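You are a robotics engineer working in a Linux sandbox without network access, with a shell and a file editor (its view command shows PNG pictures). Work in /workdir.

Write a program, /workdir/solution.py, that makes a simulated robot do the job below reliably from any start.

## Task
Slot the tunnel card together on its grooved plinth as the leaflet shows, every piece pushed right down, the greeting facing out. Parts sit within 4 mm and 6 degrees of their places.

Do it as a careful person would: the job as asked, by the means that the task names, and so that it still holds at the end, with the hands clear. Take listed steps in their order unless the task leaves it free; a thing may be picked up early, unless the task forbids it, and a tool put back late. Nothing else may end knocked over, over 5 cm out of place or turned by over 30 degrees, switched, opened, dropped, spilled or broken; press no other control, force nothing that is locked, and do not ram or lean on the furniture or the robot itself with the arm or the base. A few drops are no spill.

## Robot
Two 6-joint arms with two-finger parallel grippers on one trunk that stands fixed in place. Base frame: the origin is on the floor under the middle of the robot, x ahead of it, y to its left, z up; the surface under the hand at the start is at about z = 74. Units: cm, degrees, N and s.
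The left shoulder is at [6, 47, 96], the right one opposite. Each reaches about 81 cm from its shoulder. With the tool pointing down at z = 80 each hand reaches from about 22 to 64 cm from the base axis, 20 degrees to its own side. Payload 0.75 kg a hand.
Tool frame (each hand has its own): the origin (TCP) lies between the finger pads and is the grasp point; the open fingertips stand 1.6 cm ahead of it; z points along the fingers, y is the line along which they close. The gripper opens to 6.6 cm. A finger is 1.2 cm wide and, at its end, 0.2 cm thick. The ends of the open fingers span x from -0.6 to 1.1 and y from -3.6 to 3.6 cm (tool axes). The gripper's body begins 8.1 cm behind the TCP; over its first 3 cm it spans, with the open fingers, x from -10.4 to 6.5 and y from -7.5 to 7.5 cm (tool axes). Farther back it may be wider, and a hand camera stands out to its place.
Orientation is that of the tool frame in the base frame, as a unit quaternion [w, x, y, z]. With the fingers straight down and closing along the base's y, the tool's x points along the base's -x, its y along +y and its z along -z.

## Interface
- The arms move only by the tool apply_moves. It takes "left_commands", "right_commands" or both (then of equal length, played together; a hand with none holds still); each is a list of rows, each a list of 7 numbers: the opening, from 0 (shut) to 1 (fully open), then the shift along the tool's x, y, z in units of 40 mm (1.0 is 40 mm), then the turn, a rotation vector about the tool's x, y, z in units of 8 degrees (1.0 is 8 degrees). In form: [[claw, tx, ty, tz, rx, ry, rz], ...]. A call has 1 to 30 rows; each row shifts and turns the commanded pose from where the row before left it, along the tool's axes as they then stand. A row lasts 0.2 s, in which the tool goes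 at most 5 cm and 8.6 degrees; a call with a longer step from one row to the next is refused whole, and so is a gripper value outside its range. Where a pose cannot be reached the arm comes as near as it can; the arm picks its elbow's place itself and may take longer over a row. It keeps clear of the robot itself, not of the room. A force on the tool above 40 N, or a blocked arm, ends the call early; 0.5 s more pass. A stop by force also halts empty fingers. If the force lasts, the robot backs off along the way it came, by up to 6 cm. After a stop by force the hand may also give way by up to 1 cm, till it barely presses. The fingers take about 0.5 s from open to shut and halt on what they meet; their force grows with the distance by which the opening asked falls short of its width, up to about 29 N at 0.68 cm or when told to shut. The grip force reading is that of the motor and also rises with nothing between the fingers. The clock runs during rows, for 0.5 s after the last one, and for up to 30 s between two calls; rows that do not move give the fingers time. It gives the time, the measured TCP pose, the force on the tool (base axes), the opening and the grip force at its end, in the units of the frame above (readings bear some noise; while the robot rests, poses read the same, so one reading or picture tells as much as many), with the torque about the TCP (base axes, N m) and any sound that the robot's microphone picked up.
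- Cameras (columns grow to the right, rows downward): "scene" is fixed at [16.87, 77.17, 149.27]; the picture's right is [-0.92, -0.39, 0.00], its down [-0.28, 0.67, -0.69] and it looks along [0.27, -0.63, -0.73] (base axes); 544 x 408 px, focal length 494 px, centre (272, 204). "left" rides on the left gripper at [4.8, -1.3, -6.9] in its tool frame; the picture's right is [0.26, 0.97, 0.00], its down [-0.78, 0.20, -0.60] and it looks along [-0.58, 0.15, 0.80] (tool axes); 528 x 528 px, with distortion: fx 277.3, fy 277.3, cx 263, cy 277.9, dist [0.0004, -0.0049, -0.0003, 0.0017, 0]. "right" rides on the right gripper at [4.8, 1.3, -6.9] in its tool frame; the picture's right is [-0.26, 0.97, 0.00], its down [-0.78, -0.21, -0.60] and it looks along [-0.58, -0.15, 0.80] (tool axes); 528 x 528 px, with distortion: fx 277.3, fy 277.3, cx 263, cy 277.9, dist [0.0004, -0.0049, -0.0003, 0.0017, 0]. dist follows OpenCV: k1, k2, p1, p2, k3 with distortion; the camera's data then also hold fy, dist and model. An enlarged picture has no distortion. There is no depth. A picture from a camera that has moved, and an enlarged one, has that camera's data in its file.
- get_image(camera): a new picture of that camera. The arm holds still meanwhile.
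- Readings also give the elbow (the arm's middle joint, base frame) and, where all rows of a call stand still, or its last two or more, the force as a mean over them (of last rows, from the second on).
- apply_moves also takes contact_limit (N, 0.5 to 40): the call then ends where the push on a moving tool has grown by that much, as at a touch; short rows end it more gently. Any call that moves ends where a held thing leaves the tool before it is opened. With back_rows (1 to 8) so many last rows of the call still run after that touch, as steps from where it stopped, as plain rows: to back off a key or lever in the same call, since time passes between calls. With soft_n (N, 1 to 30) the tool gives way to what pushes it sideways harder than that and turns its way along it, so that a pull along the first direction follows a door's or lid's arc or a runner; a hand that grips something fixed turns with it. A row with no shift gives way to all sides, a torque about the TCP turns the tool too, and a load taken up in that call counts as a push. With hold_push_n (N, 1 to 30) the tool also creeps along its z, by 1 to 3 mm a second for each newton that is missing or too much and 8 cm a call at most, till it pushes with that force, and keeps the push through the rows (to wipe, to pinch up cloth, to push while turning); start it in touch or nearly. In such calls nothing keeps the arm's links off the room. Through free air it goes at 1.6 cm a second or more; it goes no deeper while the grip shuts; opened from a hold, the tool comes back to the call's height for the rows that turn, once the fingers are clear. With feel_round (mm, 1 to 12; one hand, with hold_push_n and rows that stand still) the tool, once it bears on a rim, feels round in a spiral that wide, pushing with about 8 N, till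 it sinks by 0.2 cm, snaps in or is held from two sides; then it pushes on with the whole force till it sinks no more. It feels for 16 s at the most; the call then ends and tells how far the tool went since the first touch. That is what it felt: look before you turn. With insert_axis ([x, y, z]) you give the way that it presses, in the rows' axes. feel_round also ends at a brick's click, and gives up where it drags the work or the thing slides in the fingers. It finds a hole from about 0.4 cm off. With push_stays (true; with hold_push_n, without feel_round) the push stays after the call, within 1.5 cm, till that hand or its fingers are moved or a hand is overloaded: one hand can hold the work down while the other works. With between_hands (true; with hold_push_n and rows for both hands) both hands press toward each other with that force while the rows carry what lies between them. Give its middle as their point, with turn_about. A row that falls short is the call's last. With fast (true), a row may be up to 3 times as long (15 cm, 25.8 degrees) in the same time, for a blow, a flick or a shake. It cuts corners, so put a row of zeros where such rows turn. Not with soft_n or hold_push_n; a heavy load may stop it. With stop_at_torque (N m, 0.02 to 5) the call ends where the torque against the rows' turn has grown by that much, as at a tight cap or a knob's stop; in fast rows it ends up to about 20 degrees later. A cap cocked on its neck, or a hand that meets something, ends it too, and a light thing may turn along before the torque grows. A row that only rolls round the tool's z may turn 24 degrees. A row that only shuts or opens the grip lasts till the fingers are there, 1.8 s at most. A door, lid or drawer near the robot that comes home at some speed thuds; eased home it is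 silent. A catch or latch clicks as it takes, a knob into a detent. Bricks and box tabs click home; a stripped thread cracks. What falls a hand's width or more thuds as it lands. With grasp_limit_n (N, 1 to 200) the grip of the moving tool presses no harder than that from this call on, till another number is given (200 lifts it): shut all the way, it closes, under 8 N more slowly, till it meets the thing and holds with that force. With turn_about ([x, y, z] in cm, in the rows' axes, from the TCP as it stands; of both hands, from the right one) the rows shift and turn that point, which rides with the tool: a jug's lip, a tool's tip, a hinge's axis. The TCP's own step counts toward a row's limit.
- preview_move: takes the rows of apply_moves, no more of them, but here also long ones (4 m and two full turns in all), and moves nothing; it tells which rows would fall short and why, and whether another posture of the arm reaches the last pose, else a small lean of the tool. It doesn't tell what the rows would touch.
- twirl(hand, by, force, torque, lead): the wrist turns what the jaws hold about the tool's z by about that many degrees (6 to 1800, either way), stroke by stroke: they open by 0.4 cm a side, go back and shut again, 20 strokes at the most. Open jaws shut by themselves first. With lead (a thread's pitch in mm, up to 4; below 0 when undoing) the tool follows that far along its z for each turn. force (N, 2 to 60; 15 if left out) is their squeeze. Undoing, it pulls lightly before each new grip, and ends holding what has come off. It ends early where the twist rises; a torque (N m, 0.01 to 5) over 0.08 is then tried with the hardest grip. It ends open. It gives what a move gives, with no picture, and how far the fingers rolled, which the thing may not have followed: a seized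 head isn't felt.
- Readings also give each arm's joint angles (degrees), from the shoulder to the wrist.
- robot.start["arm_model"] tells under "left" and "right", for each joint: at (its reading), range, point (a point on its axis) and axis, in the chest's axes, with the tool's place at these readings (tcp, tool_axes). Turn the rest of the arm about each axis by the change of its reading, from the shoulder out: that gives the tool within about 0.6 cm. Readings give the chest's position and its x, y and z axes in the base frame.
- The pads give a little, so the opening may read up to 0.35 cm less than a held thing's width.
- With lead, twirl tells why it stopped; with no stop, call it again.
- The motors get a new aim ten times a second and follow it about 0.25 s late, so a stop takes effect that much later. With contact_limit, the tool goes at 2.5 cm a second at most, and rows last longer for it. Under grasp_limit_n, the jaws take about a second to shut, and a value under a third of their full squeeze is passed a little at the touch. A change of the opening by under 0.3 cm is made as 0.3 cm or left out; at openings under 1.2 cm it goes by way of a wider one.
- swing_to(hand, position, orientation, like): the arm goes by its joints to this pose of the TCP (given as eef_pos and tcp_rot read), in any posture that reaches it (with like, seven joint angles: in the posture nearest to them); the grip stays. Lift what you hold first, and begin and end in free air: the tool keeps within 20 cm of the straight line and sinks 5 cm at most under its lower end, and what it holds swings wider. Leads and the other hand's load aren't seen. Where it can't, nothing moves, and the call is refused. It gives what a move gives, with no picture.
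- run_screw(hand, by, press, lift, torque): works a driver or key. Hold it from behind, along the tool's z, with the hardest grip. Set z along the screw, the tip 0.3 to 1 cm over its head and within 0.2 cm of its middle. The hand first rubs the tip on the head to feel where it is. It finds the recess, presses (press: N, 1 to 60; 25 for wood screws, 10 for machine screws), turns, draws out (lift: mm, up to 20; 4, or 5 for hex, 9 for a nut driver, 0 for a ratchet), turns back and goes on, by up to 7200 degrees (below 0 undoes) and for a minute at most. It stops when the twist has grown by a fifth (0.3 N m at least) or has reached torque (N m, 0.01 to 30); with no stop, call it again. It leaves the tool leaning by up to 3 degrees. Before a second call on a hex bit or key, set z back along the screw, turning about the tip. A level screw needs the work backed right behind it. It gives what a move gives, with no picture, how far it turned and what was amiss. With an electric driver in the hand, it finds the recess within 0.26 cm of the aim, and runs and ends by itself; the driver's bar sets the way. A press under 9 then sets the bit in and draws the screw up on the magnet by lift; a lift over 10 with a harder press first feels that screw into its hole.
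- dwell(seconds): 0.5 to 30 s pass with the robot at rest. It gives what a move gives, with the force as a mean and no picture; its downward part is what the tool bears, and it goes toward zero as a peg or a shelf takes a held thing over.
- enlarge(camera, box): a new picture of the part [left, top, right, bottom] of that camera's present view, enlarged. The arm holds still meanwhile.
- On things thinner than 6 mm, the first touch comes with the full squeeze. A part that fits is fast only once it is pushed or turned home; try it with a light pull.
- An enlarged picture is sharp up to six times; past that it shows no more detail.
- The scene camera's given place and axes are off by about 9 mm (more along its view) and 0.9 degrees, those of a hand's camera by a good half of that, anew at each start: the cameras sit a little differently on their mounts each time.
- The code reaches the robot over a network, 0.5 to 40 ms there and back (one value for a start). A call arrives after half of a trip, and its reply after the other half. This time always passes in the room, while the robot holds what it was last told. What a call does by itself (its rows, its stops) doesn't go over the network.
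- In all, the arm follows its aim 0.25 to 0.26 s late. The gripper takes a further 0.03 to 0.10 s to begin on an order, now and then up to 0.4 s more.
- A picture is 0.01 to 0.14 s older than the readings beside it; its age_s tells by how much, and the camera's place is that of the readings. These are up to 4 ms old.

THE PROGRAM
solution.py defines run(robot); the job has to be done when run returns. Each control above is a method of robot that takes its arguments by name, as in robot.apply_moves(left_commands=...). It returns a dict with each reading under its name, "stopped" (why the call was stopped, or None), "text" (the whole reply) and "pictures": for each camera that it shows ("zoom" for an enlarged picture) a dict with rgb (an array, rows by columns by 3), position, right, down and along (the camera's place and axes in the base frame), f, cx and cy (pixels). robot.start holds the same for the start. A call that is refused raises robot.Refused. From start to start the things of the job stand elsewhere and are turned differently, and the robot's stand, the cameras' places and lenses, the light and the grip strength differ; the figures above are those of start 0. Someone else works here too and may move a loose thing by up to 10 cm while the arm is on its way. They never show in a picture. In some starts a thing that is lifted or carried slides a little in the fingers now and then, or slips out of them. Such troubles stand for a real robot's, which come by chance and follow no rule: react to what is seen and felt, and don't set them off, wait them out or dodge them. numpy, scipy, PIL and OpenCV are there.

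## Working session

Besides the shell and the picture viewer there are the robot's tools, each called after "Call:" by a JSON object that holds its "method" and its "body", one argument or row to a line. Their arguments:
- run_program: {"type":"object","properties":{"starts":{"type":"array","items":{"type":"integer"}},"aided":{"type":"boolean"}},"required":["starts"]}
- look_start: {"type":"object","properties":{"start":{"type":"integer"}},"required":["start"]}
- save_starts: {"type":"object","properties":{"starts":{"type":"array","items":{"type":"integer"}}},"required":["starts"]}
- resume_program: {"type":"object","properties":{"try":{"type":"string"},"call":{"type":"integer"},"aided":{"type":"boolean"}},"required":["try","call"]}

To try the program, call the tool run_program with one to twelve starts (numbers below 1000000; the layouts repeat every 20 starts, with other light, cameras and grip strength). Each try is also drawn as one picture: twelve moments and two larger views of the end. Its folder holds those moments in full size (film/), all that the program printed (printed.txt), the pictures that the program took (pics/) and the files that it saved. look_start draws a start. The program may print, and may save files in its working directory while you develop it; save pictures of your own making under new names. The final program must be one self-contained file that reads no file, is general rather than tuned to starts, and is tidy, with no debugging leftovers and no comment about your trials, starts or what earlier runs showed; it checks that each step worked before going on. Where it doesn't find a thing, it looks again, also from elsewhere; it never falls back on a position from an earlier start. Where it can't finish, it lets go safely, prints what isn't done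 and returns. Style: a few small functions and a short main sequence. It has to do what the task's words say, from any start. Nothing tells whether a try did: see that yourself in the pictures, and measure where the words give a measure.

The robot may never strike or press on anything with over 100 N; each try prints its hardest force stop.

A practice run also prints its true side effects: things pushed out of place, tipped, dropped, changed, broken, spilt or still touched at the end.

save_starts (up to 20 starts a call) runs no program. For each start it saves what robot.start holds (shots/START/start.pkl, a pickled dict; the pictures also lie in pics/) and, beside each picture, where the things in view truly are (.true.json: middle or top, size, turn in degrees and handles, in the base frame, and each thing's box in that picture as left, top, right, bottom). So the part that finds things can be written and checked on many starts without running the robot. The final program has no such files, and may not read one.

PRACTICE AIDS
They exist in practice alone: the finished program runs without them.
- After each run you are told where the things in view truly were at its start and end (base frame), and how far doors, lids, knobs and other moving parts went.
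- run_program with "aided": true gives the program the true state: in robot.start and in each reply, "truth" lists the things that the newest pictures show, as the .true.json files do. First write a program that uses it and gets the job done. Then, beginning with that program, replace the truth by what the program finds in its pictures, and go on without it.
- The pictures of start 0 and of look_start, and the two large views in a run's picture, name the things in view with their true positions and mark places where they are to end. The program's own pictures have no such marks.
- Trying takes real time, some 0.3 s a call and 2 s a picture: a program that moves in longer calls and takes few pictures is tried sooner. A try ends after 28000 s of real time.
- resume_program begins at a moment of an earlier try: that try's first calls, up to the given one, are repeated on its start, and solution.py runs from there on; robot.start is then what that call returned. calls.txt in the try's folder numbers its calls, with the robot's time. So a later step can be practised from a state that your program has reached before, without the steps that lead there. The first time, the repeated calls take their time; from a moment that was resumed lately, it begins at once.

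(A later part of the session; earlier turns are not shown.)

```bash
cd /workdir; cat src/f_cell.py src/g_calibrate.py src/h_survey.py
```

```text
# ---------------------------------------------------------------- the work place

BOARD_TOP, PLINTH_TOP = 75.1, 77.5
TRUNK_FRONT, SHOULDER_RADIUS = -7.0, 10.0
HOME = np.array([25.0, -15, 95, 0, 95, 25])
OPEN, SIGHT = 6.0, 20.0
BARE_PLINTH = Plinth()


def joint_steps(*stops):
    return [q for a, b in zip(stops, stops[1:]) for q in np.linspace(a, b, 1 + int(abs(b - a).max() / 4 + 0.99))[1:]]


def grow_way(start, goal, free, rng):
    """Grows trees of free joint poses from both ends till they meet; gives the stops on the way, or None."""
    weights, trees = np.array([3, 2.5, 2, 1, 1.2, 0.5]), ([[start]], [[goal]])

    def nearest(tree, q):
        return tree[np.argmin(norm(([way[-1] for way in tree] - q) * weights, axis=1))]

    def joined(a, b):
        return all(map(free, joint_steps(a, b)))

    for count in range(3000):
        mine, theirs = trees[count % 2], trees[1 - count % 2]
        aim = rng.normal(rng.choice([start, goal, HOME]), rng.uniform(10, 50) / weights)
        way = nearest(mine, aim)
        q = way[-1] + (aim - way[-1]) * min(1, 30 / norm((aim - way[-1]) * weights))
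        if joined(way[-1], q):
            mine.append(way + [q])
            if joined(q, nearest(theirs, q)[-1]):
                stops = (mine[-1] + nearest(theirs, q)[::-1])[::-1 if count % 2 else 1]
                for k in reversed(range(1, len(stops) - 1)):
                    if joined(stops[k - 1], stops[k + 1]):
                        del stops[k]
                return stops
    return None


class Cell:
    """The arms and what is known of the things round them."""

    def __init__(self, robot):
        self.robot = robot
        self.arms = [Arm(robot, "left"), Arm(robot, "right")]
        self.plinth = self.board = None
        self.last_moved = self.arms[0]
        self.pieces = []
        self.rng, self.variation = np.random.default_rng(1), np.zeros(3)

    def other(self, arm):
        return self.arms[arm is self.arms[0]]

    def bearer(self, piece):
        return next((arm for arm in self.arms if arm.load is piece), None)

    def placed(self):
        return [piece for piece in self.pieces if piece.state in ("standing", "seated")]

    def things(self, without=()):
        """The shapes and poses of what stands on the board, but for the ones named."""
        things = {} if self.plinth is None else {"plinth": (BARE_PLINTH, self.plinth)}
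        for piece in self.pieces:
            things[piece.name + " holder"] = piece.kind.holder, piece.holder
            if piece.state != "held":
                things[piece.name] = piece.kind, piece.pose if piece.state == "waiting" else self.plinth @ piece.seat
        return [thing for name, thing in things.items() if name not in without]

    def blockers(self, arm, without=()):
        """What may hide things from an arm's camera, besides its fingers."""
        other = self.other(arm)
        bodies = other.bodies(other.joints, other.width, laden=False)
        return bodies + [shape.body.at(T) for shape, T in self.things(without)]

    def fixtures(self, without=()):
        """Points on what stands on the board, on the leaflet behind it and on the edge of the robot's stand."""
        along, up = (grid.ravel() for grid in np.meshgrid(np.arange(-40, 41, 4), np.arange(0, 28, 4)))
        board = shift(44, 0, BOARD_TOP) @ turn("z", -90) if self.board is None else self.board
        return np.vstack([apply(board, np.c_[along, BOARD_HALF[1] + 3 + up / 4, up]),
                          np.linspace((STAND_FRONT, -50, STAND_TOP), (STAND_FRONT, 50, STAND_TOP), 50),
                          *(apply(T, shape.skin) for shape, T in self.things(without))])

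    def obstacles(self, arm, without=()):
        """Points on all that an arm must keep clear of."""
        other = self.other(arm)
        return np.vstack([self.fixtures(without), *(body.cloud() for body in other.bodies(other.joints, other.opening))])

    def clearance(self, arm, q, points, opening=None, laden=True):
        bodies = arm.bodies(q, arm.opening if opening is None else opening, laden)
        floor = BOARD_TOP + (0 if self.pieces else KINDS["panel"].height + 2)
        corners = np.vstack([body.corners for body in bodies])
        x, _, z = corners.T
        from_shoulder = norm(np.clip(corners - arm.shoulder, (-99, -99, 0), 99), axis=1)
        return min(z.min() - floor, x.min() - TRUNK_FRONT, np.maximum(x - STAND_FRONT, z - STAND_TOP).min(),
                   from_shoulder.min() - SHOULDER_RADIUS, *(body.distance(points) for body in bodies))

    def route(self, arm, goal):
        """Joint aims to the joints goal: the direct way if it is clear, else higher up or round about.
        Where an end is tight, the way has to gain room as it leaves it."""
        points, start = self.obstacles(arm), arm.aim
        ends = [(q, self.clearance(arm, q, points) - 0.2) for q in (start, goal)]

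        def raised(q, height):
            return arm.joints_for(shift(z=height) @ arm.tool_at(q))

        def free(q):
            needed = min(1.5, *(room + 0.03 * abs(q - end).max() for end, room in ends))
            return arm.slack(q) > -4 and self.clearance(arm, q, points) > needed

        for a, b in ((0, 0), (6, 0), (0, 6), (6, 6), (13, 13)):
            aims = joint_steps(start, raised(start, a), raised(goal, b), goal)
            if all(map(free, aims[::-1])):
                return aims
        stops = grow_way(start, goal, free, self.rng)
        if stops is None:
            raise Trouble(f"no clear way for the {arm.side} arm")
        return joint_steps(*stops)

    def travel(self, arm, goal, opening):
        """Goes to the joints goal. Empty fingers close to the opening at the start, or open to it at the end."""
        opening = 0 if arm.load else opening
        arm.opening = min(arm.opening, opening)
        arm.play(self.route(arm, goal) + [goal], rest=3, opening=opening)
        arm.learn_sag()
        self.last_moved = arm

    def park(self, arm):
        if abs(arm.aim - HOME).max() > 1:
            self.travel(arm, HOME, OPEN)

    def sighting(self, arm, target, bearing, elevation, distance, roll):
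        """The joints that point the camera at a target."""
        camera = (shift(*target) @ turn("z", bearing - 90) @ turn("x", -90 - elevation) @ shift(z=-distance)
                  @ turn("z", roll) @ turn("x", -SIGHT))
        return arm.joints_for(camera @ inv(arm.mount))

    def watch(self, arm, points, bearing, elevation, distance, blockers=()):
        """Brings the camera to where it sees these points, from as near the wished direction as may be."""
        target, options = (points.min(0) + points.max(0)) / 2, []
        wish = self.variation + (bearing, elevation, distance)
        for *change, roll in itertools.product((0, -15, 15, -30, 30, -50, 50, -75, 75), (0, -10, 10, 20, 30),
                                               (0, -4, 4, 9), range(0, 360, 30)):
            q = self.sighting(arm, target, *(wish + change), roll)
            if arm.slack(q) > 5:
                options.append((norm(np.divide(change, (150, 80, 30))) + abs(q - arm.aim).max() / 1200, q))
        obstacles, best = np.vstack([self.obstacles(arm), *(body.cloud() for body in blockers)]), (np.inf, None)
        for cost, q in sorted(options, key=lambda option: option[0]):
            if cost > best[0]:
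                break
            view = View(arm.lens, arm.camera_at(q), q, [STAND, *arm.fingers(arm.tool_at(q), OPEN)])
            cost += 1.5 * (1 - view.sees(points, blockers).mean())
            if cost < best[0] and self.clearance(arm, q, obstacles, OPEN) > 2:
                best = cost, q
        if best[1] is None:
            raise Trouble(f"no place from which the {arm.side} camera sees {target.round()}")
        self.travel(arm, best[1], OPEN)


# ---------------------------------------------------------------- finding the plinth, and the arms' errors by it

ERROR_SPREAD = np.array([0.5, 0.5, 0.5, 0.3, 0.5, 0.3, 1, 1, 1, 2.5, 2.5, 2.5, 0.35, 0.35, 0.35, 0.5, 0.5, 0.5])
MODEL_NOISE = np.diag(np.array([0.025, 0.025, 0.025, 0.05, 0.05, 0.05]) ** 2)
SURE = 0.55


def patch(middle, half_x, half_y, count=7):
    return np.array([np.add(middle, (x, y, 0)) for x in np.linspace(-half_x, half_x, count)
                     for y in np.linspace(-half_y, half_y, count)])


def search_plinth(cell, arm):
    """Looks over the table from one place after another till the plinth is seen."""
    for x, y in ((42, 10), (42, -5), (42, 25), (32, 5), (52, 5), (40, -20)):
        near = (x, y, PLINTH_TOP)
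        cell.watch(arm, patch(near, 13, 18), 30 * arm.sign, 60, 36)
        found = detect_plinth(arm.look(), near, 22, BARE_PLINTH, (0.7, 0.7, 1.5, 3, 3, 2))
        if found.least > SURE:
            return level(found.pose, PLINTH_TOP)
    raise Trouble("the plinth was not found")


def solve_errors(sightings, plinth):
    """Fits the errors of the arms and the plinth's place to sightings of the plinth.
    Gives the plinth's pose and by how many deviations each sighting misses."""
    arms = list(dict.fromkeys(arm for arm, *_ in sightings))
    whitening = [np.linalg.cholesky(inv(inv(stiffness) + MODEL_NOISE)).T for *_, stiffness in sightings]

    def misses(v):
        T, errors = shift(*v[:3]) @ turn("z", v[3]), dict(zip(arms, v[4:].reshape(-1, 18)))
        return np.array([W @ untwist(inv(arm.camera_at(q, errors[arm]) @ seen) @ T)
                         for (arm, q, seen, _), W in zip(sightings, whitening)])

    def residuals(v, trust):
        prior = v[4:] / np.tile(ERROR_SPREAD, len(arms))
        return np.r_[(misses(v) * trust[:, None]).ravel(), prior, (v[2] - PLINTH_TOP) / 0.05]

    v, trust = np.r_[plinth[:3, 3], heading(plinth), *(arm.errors for arm in arms)], np.ones(len(sightings))
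    for _ in range(5):
        v = least_squares(residuals, v, method="lm", xtol=1e-3, ftol=1e-3, args=(trust,)).x
        size = norm(misses(v), axis=1)
        trust = 1 / np.sqrt(1 + (size / 4) ** 4)
        if size.max() < 4:
            break
    for arm, errors in zip(arms, v[4:].reshape(-1, 18)):
        arm.errors = errors
    return shift(*v[:3]) @ turn("z", v[3]), size


def varied_viewpoints(cell, arm, count):
    """Views of the plinth in postures that differ as much as may be, in an order that is short to go."""
    obstacles, chosen = cell.obstacles(arm), []
    free = [cell.sighting(arm, cell.plinth[:3, 3], *sight)
            for sight in cell.rng.uniform((-120, 40, 23, 0), (120, 85, 35, 360), (1500, 4))]
    free = np.array([q for q in free if arm.slack(q) > 5 and abs(q[3]) < 110 and abs(q[5]) < 130
                     and cell.clearance(arm, q, obstacles) > 2])
    gaps = norm(free - arm.aim, axis=1)
    for _ in range(count):
        chosen.append(free[gaps.argmax()])
        gaps = np.minimum(gaps, norm((free - chosen[-1]) * (3, 2, 1.5, 1, 1.5, 0.7), axis=1))
    order = [arm.aim]
    while chosen:
        order.append(chosen.pop(np.argmin([abs(q - order[-1]).max() for q in chosen])))
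    return order[1:]


def sight_plinth(cell, arm):
    """Sightings of the plinth by one arm, from all round."""
    sightings = []
    for q in varied_viewpoints(cell, arm, 13):
        cell.travel(arm, q, OPEN)
        view = arm.look(apply(cell.plinth, BARE_PLINTH.body.corners), 1.0 if len(sightings) > 3 else 3.0)
        found = fit([view], BARE_PLINTH, cell.plinth, (0.3, 0.3, 0.4, 0.7, 0.7, 0.7))
        if found.least < SURE:
            found = detect_plinth(view, cell.plinth[:3, 3], 12, BARE_PLINTH, (0.5, 0.5, 1, 3, 3, 2))
        if found.least > SURE:
            sightings.append((arm, view.joints, inv(view.camera) @ found.pose, found.stiffness))
            cell.plinth, _ = solve_errors(sightings, cell.plinth)
    cell.park(arm)
    return sightings


def calibrate(cell):
    """Measures the errors of both arms from many views of the plinth."""
    for arm in cell.arms:
        arm.errors = np.zeros(18)
        cell.park(arm)
    cell.plinth = search_plinth(cell, cell.arms[0])
    rounds = [sight_plinth(cell, arm) for arm in cell.arms]
    if min(map(len, rounds)) < 9:
        raise Trouble("the plinth was seen too seldom")
    cell.plinth, misses = solve_errors(rounds[0] + rounds[1], cell.plinth)
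    if (misses > 6).sum() > 2 or max(abs(arm.errors / ERROR_SPREAD).max() for arm in cell.arms) > 7:
        raise Trouble("the views of the plinth disagree")


# ---------------------------------------------------------------- finding the board and telling the pieces apart

def holder_pattern(scale):
    """Where the board is tan from above, against the rings round the holders."""
    x, y = np.meshgrid(*[(np.arange(2 * h * scale) + 0.5) / scale - h for h in (44, 24)])
    tops, rings = (sum((abs(x - a) < KINDS[cut].foot + 0.72 + more) & (abs(y - b) < 0.92 + more)
                       for cut, a, b in HOLDERS) for more in (0, 1.5))
    return ((1.4 * tops - 0.4 * rings) / tops.sum()).astype(np.float32)


def match_board(views, middle):
    """The pose of the board, by its holders, near a middle; and how well they match."""
    scale, slack = 4, 16
    near = shift(*middle, BOARD_TOP + HOLDER_HEIGHT) @ turn("z", -90)
    plans = np.log(np.array([view.plan(near, (44 + slack, 24 + slack), scale) for view in views]) + 6)
    red, green, blue = np.nan_to_num(plans).transpose(3, 0, 1, 2)
    tan = ((red - blue > 0.5) & (green - blue > red - green) & (red - green > 0.15)).max(0).astype(np.float32)
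    pattern, hits = holder_pattern(scale), []
    for angle in np.arange(-12, 12.1, 0.5):
        spin = cv2.getRotationMatrix2D((44 * scale - 0.5, 24 * scale - 0.5), -angle, 1)
        score = cv2.matchTemplate(tan, cv2.warpAffine(pattern, spin, pattern.shape[::-1]), cv2.TM_CCORR)
        _, value, _, place = cv2.minMaxLoc(score)
        hits.append((value, angle, place))
    _, angle, place = max(hits)
    board = near @ shift(*(np.array(place) / scale - slack), -HOLDER_HEIGHT) @ turn("z", angle)
    holders = Group([(KINDS[cut].holder, shift(x, y)) for cut, x, y in HOLDERS])
    for spread in (0.6, 0.2):
        cards = [KINDS[cut].body.at(board @ shift(x, y + 0.3) @ UPRIGHT) for cut, x, y in HOLDERS]
        found = fit(views, holders, board, (spread, spread, 0.1, 0.1, 0.1, spread), cards)
        board = level(found.pose, BOARD_TOP)
    return board, found.share


def tints(view, points, blockers):
    """The colours of those points that the view shows, as log ratios of red and blue to green."""
    shown = view.sees(points, blockers)
    red, green, blue = np.log(view.colours(view.pixels(points)[None])[0][shown] + 6).T
    return np.c_[red - green, blue - green]


def name_pieces(views, board):
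    """The pieces in the leaflet's order, told apart by cut and colour; none if one is hidden."""
    holders = [board @ shift(x, y) for _, x, y in HOLDERS]
    cards = [KINDS[cut].body.at(T @ UPRIGHT) for (cut, _, _), T in zip(HOLDERS, holders)]
    ground = apply(board, patch((0, 0, 0), *(BOARD_HALF - 1.5), 20))
    greys = [np.median(tints(view, ground, cards), axis=0) for view in views]
    costs = []
    for (cut, _, _), T, card in zip(HOLDERS, holders, cards):
        face, others = apply(T @ UPRIGHT, KINDS[cut].face), [c for c in cards if c is not card]
        seen = np.vstack([tints(view, face, others) - grey for view, grey in zip(views, greys)
                          if apply(inv(T), view.camera[:3, 3])[1] < -5] or [np.zeros((0, 2))])
        if len(seen) < len(face) / 3:
            return []
        costs.append([norm(seen.mean(0) - colour) ** 2 + 99 * (cut != c) for c, colour, _ in PIECES.values()])
    _, order = linear_sum_assignment(np.transpose(costs))
    return [Piece(name, shift(*HOLDERS[k][1:])) for name, k in zip(PIECES, order)]


def survey(cell):
    """Finds the board, and the first time the pieces on it, with more views as long as something is missing."""
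    views, (x, y) = [], (cell.plinth if cell.board is None else cell.board)[:2, 3]
    for bearing, elevation in ((0, 52), (25, 60), (-25, 50), (0, 42)):
        for arm in cell.arms:
            cell.watch(arm, patch((x, y - 25 * arm.sign, PLINTH_TOP + 2), 14, 16), bearing * arm.sign, elevation, 38)
            views.append(arm.look())
            cell.park(arm)
        board, match = match_board(views, (x, y))
        pieces = (cell.pieces or name_pieces(views, board)) if match > 0.35 else []
        if pieces:
            cell.board, cell.pieces = board, pieces
            for piece in pieces:
                piece.holder = board @ piece.berth
                piece.pose = piece.holder @ UPRIGHT
            return
    raise Trouble("the board with its pieces was not found")
```

```bash
cd /workdir; cat src/i_push.py src/j_pick.py
```

```text
# ---------------------------------------------------------------- pushing the plinth round to face the robot

GYRATION, PUSH_HEIGHT = 10.6, PLINTH_TOP - 1.0


def list_pushes():
    """Pushes with a fingertip, as complex numbers in the plinth's frame: place, normal, force and length."""
    return np.array([(1j ** quarter * complex(across * Plinth.half[quarter % 2], -Plinth.half[1 - quarter % 2]),
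                      1j ** (quarter + 1), 1j ** (quarter + 1) * np.exp(1j * slant), length)
                     for quarter, across, slant, length in itertools.product(
                         range(4), (-0.8, -0.4, 0, 0.4, 0.8), (-0.3, 0, 0.3), (0.8, 1.7, 3.2, 5.5))]).T


def pushed(place, facing, pushes, share=1.0):
    """Where a share of each push takes a plinth that slides on its corners."""
    point, _, force, length = pushes
    angle = (point.conj() * force).imag / GYRATION ** 2 * length.real * share
    return place + facing * force * length * share * np.exp(0.5j * angle), facing * np.exp(1j * angle)


def rank_pushes(cell, goal):
    """The pushes that bring the plinth toward the goal, best first, each judged with the best one after it."""
    on_board, pushes = inv(cell.board) @ cell.plinth, list_pushes()
    posts = np.array([complex(x + k * KINDS[cut].foot, y) for cut, x, y in HOLDERS for k in (-1, -0.5, 0, 0.5, 1)])
    posts = posts[abs(posts.real) < 20]

    def cost(place, facing):
        finger = place + facing * (pushes[0] - pushes[1])
        total = 9 * np.clip(2.3 - abs(finger[..., None] - posts).min(-1), 0, None)
        for share in (0.5, 1.0):
            there, turned = pushed(place, facing, pushes, share)
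            seen = (posts - there[..., None]) / turned[..., None]
            gap = np.maximum(abs(seen.real) - Plinth.half[0], abs(seen.imag) - Plinth.half[1]).min(-1)
            total = total + 3 * np.clip(1.5 - gap, 0, None) + 3 * np.clip(abs(there.imag + 1) - 6.5, 0, None)
        return total, abs(np.angle(turned, deg=True)) / 4 + 0.7 * abs(there - goal), there, turned

    start = np.array(complex(*on_board[:2, 3])), np.exp(1j * np.radians(heading(on_board)))
    risk, rest, places, facings = cost(*start)
    later = np.add(*cost(places[:, None], facings[:, None])[:2]).min(1)
    return pushes.T[np.argsort(risk + 0.25 * rest + np.minimum(later + 0.5, rest))]


def push_poses(cell, push, tilt, bearing):
    """The tool's way for a push, with the hand leaning by tilt toward bearing; and the plinth's poses."""
    tool = turn("z", bearing + 180) @ turn("y", -tilt) @ DOWN @ shift(z=-TIP)
    tips = np.vstack([np.linspace(f.corners[:4], f.corners[4:8], 12).reshape(-1, 3) for f in Arm.fingers(tool, 0)])
    tips = tips[tips[:, 2] < PLINTH_TOP - PUSH_HEIGHT]
    way, plinths = [], []
    for share, gap in ((0, 1.0), (0, 0), (0.25, 0), (0.5, 0), (0.75, 0), (1, 0), (1, 0.8)):
        place, facing = pushed(0, 1, push, share)
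        plinths.append(cell.plinth @ shift(place.real, place.imag) @ turn("z", np.angle(facing, deg=True)))
        normal = plinths[-1][:3, :3] @ (push[1].real, push[1].imag, 0)
        point = apply(plinths[-1], (push[0].real, push[0].imag, 0)) - normal * (gap + (tips @ normal).max())
        if tool[:3, 2] @ normal < -0.25:
            return None
        way.append(shift(*point[:2], PUSH_HEIGHT) @ tool)
    return way, plinths


def plan_push(cell, goal):
    """The best push that an arm can make with room to spare: the arm and its way."""
    standing = np.vstack([np.zeros((0, 3)), *(apply(piece.seat, piece.kind.skin) for piece in cell.placed())])
    obstacles = {arm: cell.obstacles(arm, ["plinth", *(piece.name for piece in cell.placed())])
                 for arm in cell.arms if not arm.load}
    for push in rank_pushes(cell, goal):
        for tilt, bearing in itertools.product((15, 30, 45, 55), range(60, 301, 30)):
            way, plinths = push_poses(cell, push, tilt, bearing) or ([], [])
            for arm in sorted(obstacles, key=lambda a: a.sign * cell.plinth[1, 3]) if way else []:
                poses = [shift(z=5) @ way[0], *way, shift(z=5) @ way[-1]]
                if all(arm.slack(q := arm.joints_for(T)) > 4
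                       and cell.clearance(arm, q, np.vstack([obstacles[arm], apply(P, standing)]), 0) > 0.8
                       for T, P in zip(poses, [plinths[0], *plinths, plinths[-1]])):
                    return arm, poses, plinths[-1]
    raise Trouble("the plinth cannot be pushed")


def track_plinth(view, shape, guess):
    """Fits the plinth to a view, from a guess that is off by a centimetre or two."""
    rough = fit([view], shape, guess, (0.9, 0.9, 0.15, 0.3, 0.3, 5))
    return fit([view], shape, rough.pose, (0.2, 0.2, 0.15, 0.3, 0.3, 1))


def refind_plinth(cell, view, shape):
    """Searches a view for the plinth, all round the place where it was."""
    if not cell.placed():
        return detect_plinth(view, cell.plinth[:3, 3], 14, shape, (0.5, 0.5, 0.15, 0.3, 0.3, 2))
    steps = np.arange(-10, 11, 2.5)
    return max((track_plinth(view, shape, cell.plinth @ shift(x, y) @ turn("z", angle))
                for x, y, angle in itertools.product(steps, steps, (0, -16, 16))), key=lambda f: f.share + f.least)


def locate_plinth(cell, arm):
    """Measures the plinth's pose; searches for it if it is not where it was."""
    shape = Plinth(cell.placed())
    for bearing, elevation in ((15, 62), (-15, 50), (45, 70), (0, 40)):
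        cell.watch(arm, patch(cell.plinth[:3, 3], 10, 10), bearing * arm.sign, elevation, 30)
        found = track_plinth(arm.look(apply(cell.plinth, shape.body.corners), 3.0), shape, cell.plinth)
        if found.least < SURE:
            found = refind_plinth(cell, arm.look(), shape)
        if found.least > SURE:
            cell.plinth = level(found.pose, PLINTH_TOP)
            return
    if cell.placed():
        raise Trouble("the plinth is lost from sight")
    cell.plinth = search_plinth(cell, arm)


def push_plinth(cell, goal):
    arm, poses, expected = plan_push(cell, goal)
    cell.park(cell.other(arm))
    cell.travel(arm, arm.joints_for(poses[0]), 0)
    arm.move(poses[1])
    arm.settle(poses[1], poses[2], tolerance=0.3)
    arm.move(*poses[2:], step=0.8)
    cell.plinth = expected
    locate_plinth(cell, arm)


def arrange(cell):
    """Finds the plinth and the board, and pushes the plinth to the board's front, between the arms,
    till it faces the robot. With pieces on it, it is pushed only if it is well out of that place."""
    locate_plinth(cell, next(arm for arm in cell.arms if not arm.load))
    survey(cell)
    goal, leeway = complex(np.clip(cell.board[1, 3], -2, 3.5), -5.5), 2 if cell.placed() else 1
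    for pushes in range(45):
        on_board = inv(cell.board) @ cell.plinth
        if abs(heading(on_board)) < 4 * leeway and abs(complex(*on_board[:2, 3]) - goal) < 1.5 * leeway:
            return survey(cell) if pushes else None
        push_plinth(cell, goal)
    raise Trouble("the plinth would not face the robot")


# ---------------------------------------------------------------- choosing how to hold a piece

PICK_OPENING, RETAKE_OPENING, RELEASE_OPENING = 1.6, 1.1, 0.75
APPROACH, LEAST_ROOM = 3.0, 0.15


@dataclass
class Grasp:
    arm: Arm
    tool: np.ndarray          # the tool's pose in the piece's frame
    cost: float
    seat: np.ndarray = None   # for putting down: the seat,
    side: int = 0             # the toe that goes first,
    lean: float = 0.0         # the piece's lean as it seeks its groove,
    short: float = 0.0        # and how far above its seat it has to be let go


def grasps(cell, piece):
    """Every way to hold a piece: either arm, either side of it, the camera to either side."""
    for (rank, (x, y, tilt)), side, camera in itertools.product(enumerate(piece.kind.grips), (1, -1), (1, -1)):
        axes = np.array([(camera, 0, 0), (0, 0, camera), (0, -1, 0)], float).T
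        tool = shift(side * x, y) @ turn("z", -side * tilt) @ pose(axes) @ shift(z=-TIP)
        for arm in cell.arms:
            yield Grasp(arm, tool, 0.04 * rank + 0.1 * (camera != side))


def strain(cell, arm, poses, points, opening):
    """How tight these poses are, for the joints and for room; infinite if they cannot be taken."""
    joints = [arm.joints_for(T) for T in poses]
    slack = min(map(arm.slack, joints))
    if slack < 2:
        return np.inf
    room = min(cell.clearance(arm, q, points, opening, laden=False) for q in joints)
    return np.inf if room < LEAST_ROOM else max(0, 0.7 - room) + max(0, 10 - slack) / 20


def takings(cell, piece):
    """The grasps with which a piece can be taken from where it stands."""
    points = cell.fixtures([piece.name])
    for grasp in grasps(cell, piece):
        T = piece.pose @ grasp.tool
        grasp.cost += strain(cell, grasp.arm, [T, T @ shift(z=-APPROACH), shift(z=3) @ T], points, RELEASE_OPENING)
        if grasp.cost < np.inf:
            yield grasp


def puttings(cell, piece, choice):
    """The ways in which a piece can be seated with these grasps."""
    points = cell.fixtures([piece.name])
    for grasp, seat, side in itertools.product(choice, piece.seats, (1, -1) if piece.kind.tip else (0,)):
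        lever = abs(side * piece.kind.toe - apply(grasp.tool, (0, 0, TIP))[0])
        if lever > 5 or (piece.kind.foot < 1 and lever > 1):
            continue
        for lean, short, loss in ((12, 0, 0), (8, 0, 0.15), (4, 0, 0.4)) if side else ((0, 0, 0), (0, 0.6, 0.6)):
            last = shift(y=short) @ grasp.tool
            poses = [last, last @ shift(z=-APPROACH), piece.tipped(side, 0, 0, -0.5) @ grasp.tool,
                     *(piece.tipped(side, lean, 0, height) @ grasp.tool for height in (-0.2, 1.5))]
            cost = strain(cell, grasp.arm, [cell.plinth @ seat @ T for T in poses], points, RELEASE_OPENING)
            if cost < np.inf:
                yield Grasp(grasp.arm, grasp.tool, grasp.cost + cost + loss + 0.03 * lever, seat, side, lean, short)


def meeting(cell, giving, taking):
    """A pose in the air at which a piece can pass from one grasp to the other, or None."""
    points, best = cell.fixtures(), (0.3, None)
    for x, y, z, tilt in itertools.product((32, 26, 38), (0, 8, -8), (92, 97), (0, 20, -20)):
        T = shift(x, y, z) @ turn("z", -90) @ UPRIGHT @ turn("z", tilt)
        cost = 0
        for one, other in ((giving, taking), (taking, giving)):
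            hand = [body.cloud() for body in other.arm.bodies(other.arm.joints_for(T @ other.tool), PICK_OPENING, False)]
            cost += strain(cell, one.arm, [T @ one.tool, T @ one.tool @ shift(z=-APPROACH)],
                           np.vstack([points, *hand]), PICK_OPENING)
        if cost == 0:
            return T
        best = min(best, (cost, T), key=lambda option: option[0])
    return best[1]


def plan(cell, piece):
    """How to take a piece, how to put it down, and where it changes hands if it has to."""
    bearer = cell.bearer(piece)
    takes = [Grasp(bearer, inv(bearer.hold), 0.0)] if bearer else list(takings(cell, piece))
    options = [(put.cost, put, put) for put in puttings(cell, piece, takes)]
    if min((cost for cost, *_ in options), default=np.inf) > 1.5:
        puts = list(puttings(cell, piece, grasps(cell, piece)))
        options += [(take.cost + put.cost + 1.5, take, put) for take in takes for put in puts
                    if take.arm is not put.arm and hands_apart(take, put)]
    for _, take, put in sorted(options, key=lambda option: option[0])[:12]:
        place = None if take is put else meeting(cell, take, put)
        if take is put or place is not None:
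            return take, put, place
    raise Trouble(f"no way to seat the {piece.name}")


def hands_apart(one, other):
    hands = [grasp.arm.hand(grasp.tool, PICK_OPENING) for grasp in (one, other)]
    return all(body.distance(np.vstack([part.cloud() for part in b])) > 0.6 for a, b in (hands, hands[::-1]) for body in a)


# ---------------------------------------------------------------- taking a piece

def rim(shape, T):
    return apply(T, shape.rim[::2, :3])


def locate_piece(cell, arm, piece):
    """Measures how a piece stands in its holder."""
    blockers = cell.blockers(arm, [piece.name, piece.name + " holder"])
    for bearing, elevation in ((20, 50), (-20, 55), (45, 40)):
        outline = np.vstack([rim(piece.kind, piece.pose), rim(piece.kind.holder, piece.holder)])
        cell.watch(arm, outline, bearing * arm.sign, elevation, 20 + piece.kind.height / 2, blockers)
        view = arm.look(outline, 2.0)
        holder = fit([view], piece.kind.holder, piece.holder, (0.4, 0.4, 0.05, 0.3, 0.3, 0.6), blockers)
        found = fit([view], piece.kind, holder.pose @ UPRIGHT, (0.25, 0.05, 0.08, 2.5, 0.5, 0.2),
                    [*blockers, piece.kind.holder.body.at(holder.pose)])
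        if holder.share > 0.5 and found.share > 0.4:
            piece.holder, piece.pose = level(holder.pose, holder.pose[2, 3]), found.pose
            return
    raise Trouble(f"the {piece.name} is not in its holder")


def close_on(cell, grasp, piece, T):
    """Shuts a hand on a piece that has the pose T."""
    arm, opening = grasp.arm, RETAKE_OPENING if piece.state == "standing" else PICK_OPENING
    cell.travel(arm, arm.joints_for(T @ grasp.tool @ shift(z=-APPROACH)), opening)
    arm.move(T @ grasp.tool @ shift(z=-0.3), step=0.8)
    arm.settle(T @ grasp.tool, T @ grasp.tool @ shift(z=1))
    arm.grip(0)
    if not arm.gripping:
        let_go(arm, opening)
        raise Trouble(f"the fingers missed the {piece.name}")
    x, y, _, _, _, angle = untwist(inv(T) @ arm.tool @ inv(grasp.tool))
    arm.load, arm.hold, piece.state = piece, inv(shift(x, y) @ turn("z", angle) @ grasp.tool), "held"


def let_go(arm, opening):
    arm.load = arm.hold = None
    arm.grip(opening)
    arm.move(arm.tool @ shift(z=-APPROACH - 1), step=1.0)


def pick(cell, grasp, piece):
    close_on(cell, grasp, piece, piece.pose)
    grasp.arm.move(piece.pose @ shift(y=piece.depth + 1.5) @ grasp.tool, step=0.5)


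def hand_over(cell, giver, grasp, place):
    piece = giver.load
    cell.travel(giver, giver.joints_for(place @ inv(giver.hold)), 0)
    close_on(cell, grasp, piece, giver.carried)
    let_go(giver, PICK_OPENING)
```

```bash
cd /workdir; cat src/k_insert.py src/z_main.py; cat dev/full.py dev/x11.py dev/mkres.sh dev/build.sh dev/off.py
```

```text
# ---------------------------------------------------------------- seating a piece

SEATED = np.array([0.33, 0.3, 0.33])
HOLD_SPREADS = [(0.1, 0.05, 0.1, 0.7, 0.7, 0.7), (0.25, 0.25, 0.15, 1, 1, 2), (0.7, 0.7, 0.15, 1, 1, 7)]
STAND_SPREADS = [(0.1, 0.3, 0.05, 1.5, 0.3, 1.5), (0.3, 0.8, 0.15, 3, 1, 4)]


def watch_seat(cell, watcher, piece, blockers=()):
    outline = np.vstack([rim(piece.kind, cell.plinth @ piece.seat @ shift(y=1.5)), rim(BARE_PLINTH, cell.plinth)])
    bearing = heading(cell.plinth) + 90 + watcher.sign * (10 if piece.kind.tip else 50)
    cell.watch(watcher, outline, bearing, 35, 30, blockers)


def seat_view(cell, watcher, piece, T):
    """The watcher's picture of the plinth and of a piece that has about the pose T. It measures the plinth anew."""
    view = watcher.look(np.vstack([rim(piece.kind, T), rim(BARE_PLINTH, cell.plinth)]))
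    view.blockers += cell.blockers(watcher, ["plinth", piece.name])
    found = fit([view], Plinth(cell.placed()), cell.plinth, (0.4, 0.4, 0.1, 0.2, 0.2, 1.5), [piece.kind.body.at(T)])
    if found.least < 0.4:
        raise Trouble("the plinth is not where it was")
    cell.plinth = level(found.pose, found.pose[2, 3])
    return view


def measure(cell, arm):
    """Measures with both cameras how the piece lies in the fingers; gives its pose in its seat's frame."""
    piece = arm.load
    arm.play([arm.aim], rest=1)
    if not arm.gripping:
        raise Trouble(f"the {piece.name} is not in the fingers")
    views = [arm.look(), seat_view(cell, cell.other(arm), piece, arm.carried)]
    views[0].blockers += cell.blockers(arm, ["plinth"])
    pinch = shift(*apply(inv(arm.hold), (0, 0, TIP)))
    found = nearest_fit(views, Group([(piece.kind, inv(pinch))]), arm.carried @ pinch, HOLD_SPREADS,
                        [BARE_PLINTH.body.at(cell.plinth)])
    if found.share < 0.4:
        raise Trouble(f"the {piece.name} is not seen in the fingers")
    arm.hold = inv(arm.tool) @ found.pose @ inv(pinch)
    return inv(cell.plinth @ piece.seat) @ arm.carried


def feet(piece, T):
    """Where a piece's two lower corners are from their places, for its pose T in its seat's frame."""
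    corners = np.array([(-piece.kind.foot, 0, 0), (piece.kind.foot, 0, 0)])
    return apply(T, corners) - corners


def bring(cell, put):
    """Sets the other camera to watch the seat and brings the piece over it."""
    arm, watcher, piece = put.arm, cell.other(put.arm), put.arm.load
    coming = arm.bodies(arm.joints_for(cell.plinth @ piece.seat @ shift(y=1.5) @ put.tool), 0, laden=False)
    watch_seat(cell, watcher, piece, coming)
    seat_view(cell, watcher, piece, arm.carried)
    T = cell.plinth @ piece.seat @ piece.tipped(put.side, put.lean, -0.3 * abs(put.side), 1.2) @ inv(arm.hold)
    cell.travel(arm, arm.joints_for(T @ shift(z=-1.5)), 0)
    arm.move(T, step=0.8)
    measure(cell, arm)


def slot_in(cell, put, press):
    """Sets the piece, leaning forward, on one toe behind its groove and draws it forward till the toe drops in.
    Then it is stood upright, laid level and pushed down. Tells whether it went in."""
    arm, piece, lead = put.arm, put.arm.load, np.zeros(3)
    seat, toe = cell.plinth @ piece.seat, np.array([put.side * piece.kind.toe, 0, 0])

    def tool(ahead, height, tip=1.0, lean=1.0):
        return seat @ shift(*lead) @ piece.tipped(put.side, lean * put.lean, ahead, height, tip) @ inv(arm.hold)

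    def place():
        return apply(inv(seat) @ arm.carried, toe) - toe - (0, piece.depth, 0)

    arm.settle(tool(-0.3, 0.3), tool(0, -0.5), apply(arm.hold, toe))
    arm.move(tool(-0.3, -press), step=0.2)
    top = np.clip(place()[1], -0.1, 0.08)
    for ahead in np.arange(-0.12, 1.3, 0.13):
        _, height, advance = place()
        if advance > 0.5 or (advance > -0.1 and height < top - 0.1):
            break
        press += np.clip(height - top + 0.03, 0, 0.1)
        lead[0] -= 0.4 * place()[0]
        arm.move(tool(ahead, -press), step=0.06)
    lead[2] = ahead / 2
    for tip, lean, sink in ((1, 0.5, 0.1), (1, 0, 0.2), (1, 0, 0.35), (0.6, 0, 0.35), (0.3, 0, 0.35), (0, 0, 0.4)):
        if tip < 1 and place()[1] > -0.15:
            return False
        lead -= 0.5 * place() * (1, 0, 1)
        arm.move(tool(0, -press - sink, tip, lean), step=0.2)
    if feet(piece, measure(cell, arm))[:, 1].max() > piece.depth - 0.2:
        return False
    arm.move(cell.plinth @ piece.seat @ shift(lead[0], -0.4, lead[2]) @ inv(arm.hold), step=0.2)
    return True


def find_groove(cell, put):
    for press in (0.25, 0.35, 0.2, 0.45):
        if slot_in(cell, put, press):
            return
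        put.arm.move(shift(z=1.5) @ put.arm.tool, step=0.4)
        measure(cell, put.arm)
    raise Trouble(f"the {put.arm.load.name} does not find its groove")


def lower(arm, seat, depth, end):
    """Lowers the held piece straight into a seat of some depth, down to the height end.
    Where it catches, it is circled a little."""
    def tool(height, radius=0.0, angle=0.0):
        return seat @ shift(radius * np.cos(angle), height, radius * np.sin(angle)) @ inv(arm.hold)

    arm.settle(tool(depth + 0.2), tool(0))
    for height in np.linspace(depth - 0.4, end, 5):
        arm.move(tool(height), step=0.15)
        for radius in (0.25, 0.45, 0.6):
            if (inv(seat) @ arm.carried)[1, 3] < max(height, 0) + 0.25:
                break
            arm.move(*(tool(height, radius, angle) for angle in np.arange(0, 7, 0.8)), tool(height), step=0.12)


def lock_frames(cell, put):
    """Lowers a strip into the frames' notches, sets the frames upright by it and pushes it down."""
    arm, piece, lead = put.arm, put.arm.load, 0.0
    lower(arm, cell.plinth @ piece.seat, piece.depth, put.short or -0.2)
    if feet(piece, measure(cell, arm))[:, 1].max() > put.short + 0.5:
        raise Trouble(f"the {piece.name} does not go down")
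    for _ in range(6):
        arm.move(cell.plinth @ piece.seat @ shift(lead, put.short or -0.15) @ inv(arm.hold), step=0.06)
        off = (inv(cell.plinth @ piece.seat) @ arm.carried)[0, 3]
        if abs(off) < 0.1:
            break
        lead -= 0.7 * off


def inspect(cell, watcher, piece):
    """Measures a piece that stands at its seat; it counts as seated if it is right down in its place."""
    view = seat_view(cell, watcher, piece, cell.plinth @ piece.seat)
    found = nearest_fit([view], piece.kind, cell.plinth @ piece.seat, STAND_SPREADS, [BARE_PLINTH.body.at(cell.plinth)])
    if found.share < 0.35:
        raise Trouble(f"the {piece.name} is not seen in its place")
    piece.pose = found.pose
    if np.all(abs(feet(piece, inv(cell.plinth @ piece.seat) @ found.pose)) < SEATED):
        piece.state = "seated"


def put_in(cell, piece):
    """Takes a piece from where it is, stands it in its seat and inspects it."""
    take, put, place = plan(cell, piece)
    if piece.state != "held":
        cell.park(cell.other(take.arm))
        if piece.state == "waiting":
            locate_piece(cell, take.arm, piece)
        pick(cell, take, piece)
    if place is not None:
        hand_over(cell, take.arm, put, place)
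    piece.seat = put.seat
    bring(cell, put)
    (find_groove if piece.kind.tip else lock_frames)(cell, put)
    piece.state = "standing"
    let_go(put.arm, RELEASE_OPENING)
    inspect(cell, cell.other(put.arm), piece)


def seat(cell, piece):
    """Seats a piece. One that already stands at its seat gets a second look first."""
    if piece.state == "standing":
        watcher = cell.arms[cell.rng.integers(2)]
        watch_seat(cell, watcher, piece)
        inspect(cell, watcher, piece)
        cell.park(watcher)
    if piece.state != "seated":
        put_in(cell, piece)
    if piece.state != "seated":
        raise Trouble(f"the {piece.name} is not right down in its place")


# ---------------------------------------------------------------- the job

def clear_hands(cell):
    """Lifts the hands out of the work and parks them."""
    for arm in cell.arms:
        if arm.load and not arm.gripping:
            at_seat = norm((inv(cell.plinth @ arm.load.seat) @ arm.carried)[:3, 3]) < arm.load.depth + 1
            arm.load.state = "standing" if at_seat else "waiting"
            let_go(arm, RELEASE_OPENING)
        above = shift(z=3.5) @ arm.tool
        if arm.tool[2, 3] < PLINTH_TOP + 14 and arm.slack(arm.joints_for(above)) > 0:
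            arm.move(above, step=0.6)
    for arm in (cell.last_moved, cell.other(cell.last_moved)):
        cell.park(arm)


def persist(cell, step, *arguments):
    """Does a step. If it fails, things are looked for anew, from other places, and it is tried again."""
    for attempt in range(6):
        cell.variation = cell.rng.normal(0, (15, 5, 1.5)) if attempt else np.zeros(3)
        try:
            if attempt:
                clear_hands(cell)
            if attempt and step is seat:
                arrange(cell)
            return step(cell, *arguments)
        except (Trouble, cell.robot.Refused) as trouble:
            print(f"Setback: {trouble}.")
    raise Trouble("too many setbacks")


def put_back(cell, arm):
    """Stands the held piece in an empty holder."""
    piece, points = arm.load, cell.fixtures()
    for other in (piece, *cell.pieces):
        T = other.holder @ UPRIGHT
        if (other.state != "waiting" and other.kind.foot >= piece.kind.foot
                and strain(cell, arm, [T @ shift(y=y) @ inv(arm.hold) for y in (0, 3)], points, 0) < np.inf):
            cell.travel(arm, arm.joints_for(T @ shift(y=3) @ inv(arm.hold)), 0)
            lower(arm, T, HOLDER_HEIGHT, 0)
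            piece.state, piece.pose = "waiting", T
            return let_go(arm, RELEASE_OPENING)


def withdraw(cell):
    clear_hands(cell)
    for arm in cell.arms:
        if arm.load:
            put_back(cell, arm)
            cell.park(arm)


def run(robot):
    cell = Cell(robot)
    try:
        persist(cell, calibrate)
        persist(cell, arrange)
        for piece in cell.pieces:
            persist(cell, seat, piece)
    except Trouble:
        seated = [piece.name for piece in cell.pieces if piece.state == "seated"]
        print("Not done:", ", ".join(name for name in PIECES if name not in seated))
    try:
        persist(cell, withdraw)
    except Trouble:
        print("Not done: taking the hands away")
import traceback
_run=run; _seat=seat; _look=Arm.look; CELL=[]; SEEN={}
def tpose(t):
    return shift(*t['centre'])@turn('z',t['yaw'])
def report(cell):
    tr=cell.robot.truth
    if not tr: return ''
    P=[t for t in tr if 'plinth' in t['name']]
    if not P: return 'no plinth'
    P=shift(z=1.2)@tpose(P[0]); out=[]
    for p in cell.pieces:
        c=[t for t in tr if t['name'].split()[0]==p.name.split()[0] or ('strip' in p.name and 'strip' in t['name'])]
        if not c: out.append(p.name[:3]+'?'); continue
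        want=apply(p.seat,(0,p.kind.height/2,0)); e,t=min(((apply(inv(P),t['centre'])-want,t) for t in c),key=lambda x:norm(x[0]))
        yaw=wrap(t['yaw']-heading(P@p.seat)); yaw=wrap(2*yaw)/2 if 'strip' in p.name else yaw
        out.append(f"{p.name[:3]} {norm(e):.2f}"+(f"{e}" if 0.2<norm(e)<3 else '')+(f" t{t['tilt']}" if t['tilt']>1 else '')+(f" y{yaw:.0f}" if abs(yaw)>2.5 else ''))
    return ' '.join(out)
def seat(cell,piece):
    CELL[:]=[cell]; k=SEEN[piece.name]=SEEN.get(piece.name,0)+1; checkpoint(cell,piece.name[:5].strip()+('' if k==1 else str(k))); _seat(cell,piece)
def look(s,*a):
    v=_look(s,*a); v.rgb=np.asarray(v.rgb,'uint8'); pickle.dump(freeze(v),open(f'v{s.robot.n}.pkl','wb'))
    if s.robot.truth: open('truth.txt','a').write(f"{s.robot.n} "+'; '.join(f"{t['name'][:6]} {t['centre']} {t['yaw']} {t['tilt']}" for t in s.robot.truth if 'yaw' in t and 'tilt' in t and 'centre' in t)+'\n')
    return v
Arm.look=look
def after(name,f):
    g=globals()[name]
    def w(*a,**k):
        r=g(*a,**k); f(r,sys._getframe(1),*a,**k); return r
    globals()[name]=w
def _f(r,fr,views,shape,guess,spread,blockers=()):
    who=fr.f_code.co_name
    if who=='<listcomp>': who=fr.f_back.f_code.co_name
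    if who=='nearest_fit': print(f'{r.share:.2f}',end=' ')
    elif who=='locate_piece': print('L',round(r.share,2),untwist(inv(guess)@r.pose))
    elif who=='seat_view': print('P',round(r.least,2),untwist(inv(guess)@r.pose)[[0,1,5]],end=' ')
after('fit',_f)
after('nearest_fit',lambda r,fr,v,s,guess,*a:print('d',untwist(inv(guess)@r.pose),end=' '))
after('measure',lambda r,fr,cell,arm:print('at',untwist(r),cell.robot.n))
after('inspect',lambda r,fr,cell,w,p:print('INSPECT',feet(p,inv(cell.plinth@p.seat)@p.pose).ravel(),p.state,cell.robot.n))
after('slot_in',lambda r,fr,*a:print('CATCH',r))
after('calibrate',lambda r,fr,cell:print('cal',cell.robot.n,*(a.errors for a in cell.arms),sep='\n'))
after('match_board',lambda r,fr,*a:print('board',untwist(r[0])[[0,1,5]],round(r[1],2)))
after('push_plinth',lambda r,fr,cell,g:print('push',untwist(inv(cell.board)@cell.plinth)[[0,1,5]],cell.robot.n))
after('close_on',lambda r,fr,cell,g,p,T:print('closed',untwist(inv(T@g.tool)@g.arm.tool)[:3],g.arm.width,cell.robot.n))
def _d(g):
    t=apply(g.tool,(0,0,TIP)); return f"{g.arm.side[0]}{t[0]:+.1f}/{np.degrees(np.arctan2(-g.tool[0,2],-g.tool[1,2])):+.0f}{'c' if g.tool[0,0]>0 else 'h'}"
after('plan',lambda r,fr,cell,p:print('\n==',p.name,p.state,_d(r[0]),_d(r[1]),round(r[1].cost,2),r[1].side,r[1].lean,r[1].short,cell.robot.n))
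_move=Arm.move
def move(s,*a,**k):
    _move(s,*a,**k); fr=sys._getframe(1); who=fr.f_code.co_name; L=fr.f_locals
    if who=='slot_in': print(('|' if 'sink' in L else ' ')+','.join('%.0f'%c for c in 100*L['place']()),end='')
    if who=='lower': print((inv(L['seat'])@s.carried)[:3,3],end='')
    if who=='lock_frames': print('c',(inv(L['cell'].plinth@L['piece'].seat)@s.carried)[:3,3],end='')
Arm.move=move
_Trouble_init=Trouble.__init__
def _ti(s,*a):
    _Trouble_init(s,*a); print('\nRAISED',' < '.join(f.name for f in traceback.extract_stack()[-2:-9:-1]),PROXY[0].n if PROXY else '')
Trouble.__init__=_ti; PROXY=[]
def logged(job,robot):
    out=sys.stdout; log=open('log.txt','w'); sys.stdout=log
    try: job()
    except Exception as e:
        traceback.print_exc(file=log); print('Not done: CRASH',repr(e))
    finally:
        sys.stdout=out; log.close(); t=open('log.txt').read().split('\n')
        print('\n'.join([l[l.find('Setback'):][9:150] for l in t if 'Setback' in l]+[l[l.find('Not done'):] for l in t if 'Not done' in l]))
        if CELL and robot.start.get('truth') is not None:
            CELL[0].robot.get_image(camera='scene'); r=report(CELL[0]); print(r); open('log.txt','a').write('REPORT '+r+'\n')
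def run(robot):
    PROXY[:]=[Proxy(robot)]; logged(lambda:_run(PROXY[0]),robot)
def find_groove(cell,put):
    res=[]
    for k in range(NT):
        put.lean=LEANS[k%len(LEANS)]; P=cell.plinth; print('lean',put.lean,end=':')
        ok=slot_in(cell,put,0.25); arm=put.arm; piece=arm.load
        arm.move(shift(z=2.4 if ok else 1.2)@arm.tool,step=.4)
        arm.move(cell.plinth@piece.seat@piece.tipped(put.side,put.lean,-0.3,1.2)@inv(arm.hold),step=.8); measure(cell,arm)
        res.append(f"{put.lean}:{'ok' if ok else 'NO'}/{norm((inv(P)@cell.plinth)[:2,3]):.2f}")
    print('Not done',' '.join(res)); raise KeyError
NT=15; LEANS=(8,4,12)
#!/bin/bash
# usage: mkres.sh TRY CK [N pieces] [extra file] -> builds solution.py that resumes from that checkpoint
cd /workdir; cat dev/full.py > dev/res.py; [ -n "$4" ] && cat dev/$4.py >> dev/res.py; cat >> dev/res.py <<F
def run(robot):
    cell=restore(robot,'/workdir/runs/$1/ck_$2.pkl'); PROXY[:]=[cell.robot]
    def job():
        try:
            for piece in [p for p in cell.pieces if p.state!='seated'][:${3:-1}]: persist(cell,seat,piece)
        except Trouble as t: print('Not done',t)
        persist(cell,withdraw)
    logged(job,robot)
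F
dev/build.sh res; python3 -c "
import pickle; print('call',pickle.load(open('/workdir/runs/$1/ck_$2.pkl','rb'))['n'])"
#!/bin/bash
cd /workdir; if [ -n "$1" ]; then cat src/*.py dev/devlib.py dev/$1.py > solution.py; else cat src/*.py > solution.py; fi; python3 -m py_compile solution.py && wc -l solution.py
import glob
exec(''.join(open(f).read() for f in sorted(glob.glob('/workdir/src/*.py')))+open('/workdir/dev/devlib.py').read())
def grid(view,T,half,scale,step=1.0):
    im=np.nan_to_num(view.plan(T,half,scale)); im=(255*(im/255)**.75).astype('uint8')[::-1].copy(); ov=im.copy()
    H,W=im.shape[:2]
    for x in np.arange(-int(half[0]),half[0],step):
        u=int(round((x+half[0])*scale-.5)); cv2.line(ov,(u,0),(u,H),(255,0,0) if x==0 else (0,255,255),1); cv2.putText(im,'%g'%x,(u+2,12),0,.4,(255,255,0))
    for y in np.arange(-int(half[1]),half[1],step):
        v=int(round((half[1]-y)*scale-.5)); cv2.line(ov,(0,v),(W,v),(255,0,0) if y==0 else (0,255,255),1); cv2.putText(im,'%g'%y,(2,v-2),0,.4,(255,255,0))
    return cv2.addWeighted(im,.7,ov,.3,0)
def stack(ims,name='/workdir/pics/a.png',cols=1):
    h=max(i.shape[0] for i in ims); w=max(i.shape[1] for i in ims)
    if cols==1: out=np.vstack([np.pad(i,((0,4),(0,w-i.shape[1]),(0,0))) for i in ims])
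    else:
        ims=[np.pad(i,((0,h+4-i.shape[0]),(0,w+4-i.shape[1]),(0,0))) for i in ims]; ims+=[ims[0]*0]*(-len(ims)%cols)
        out=np.vstack([np.hstack(ims[k:k+cols]) for k in range(0,len(ims),cols)])
    Image.fromarray(out).save(name)
import json
def layout(s):
    class Rb: pass
    rb=Rb(); rb.start=pickle.load(open(f'/workdir/shots/{s}/start.pkl','rb')); T={}
    for f in glob.glob(f'/workdir/shots/{s}/pics/*.true.json'):
        for t in json.load(open(f))['things']: T[t['name']]=t
    cell=Cell(rb); b=T['grey project board']; p=T['grooved plinth']
    cell.board=shift(*b['centre'])@turn('z',b['yaw']); cell.plinth=shift(*p['centre'][:2],77.5)@turn('z',p['yaw'])
    cell.pieces=[Piece(n,shift(*HOLDERS[k][1:])) for n,k in zip(PIECES,(0,4,2,3,1,5,6,9,8,7))]
    for q in cell.pieces: q.holder=cell.board@q.berth; q.pose=q.holder@UPRIGHT
    for a in cell.arms: a.joints=a.aim=HOME
    return cell
```

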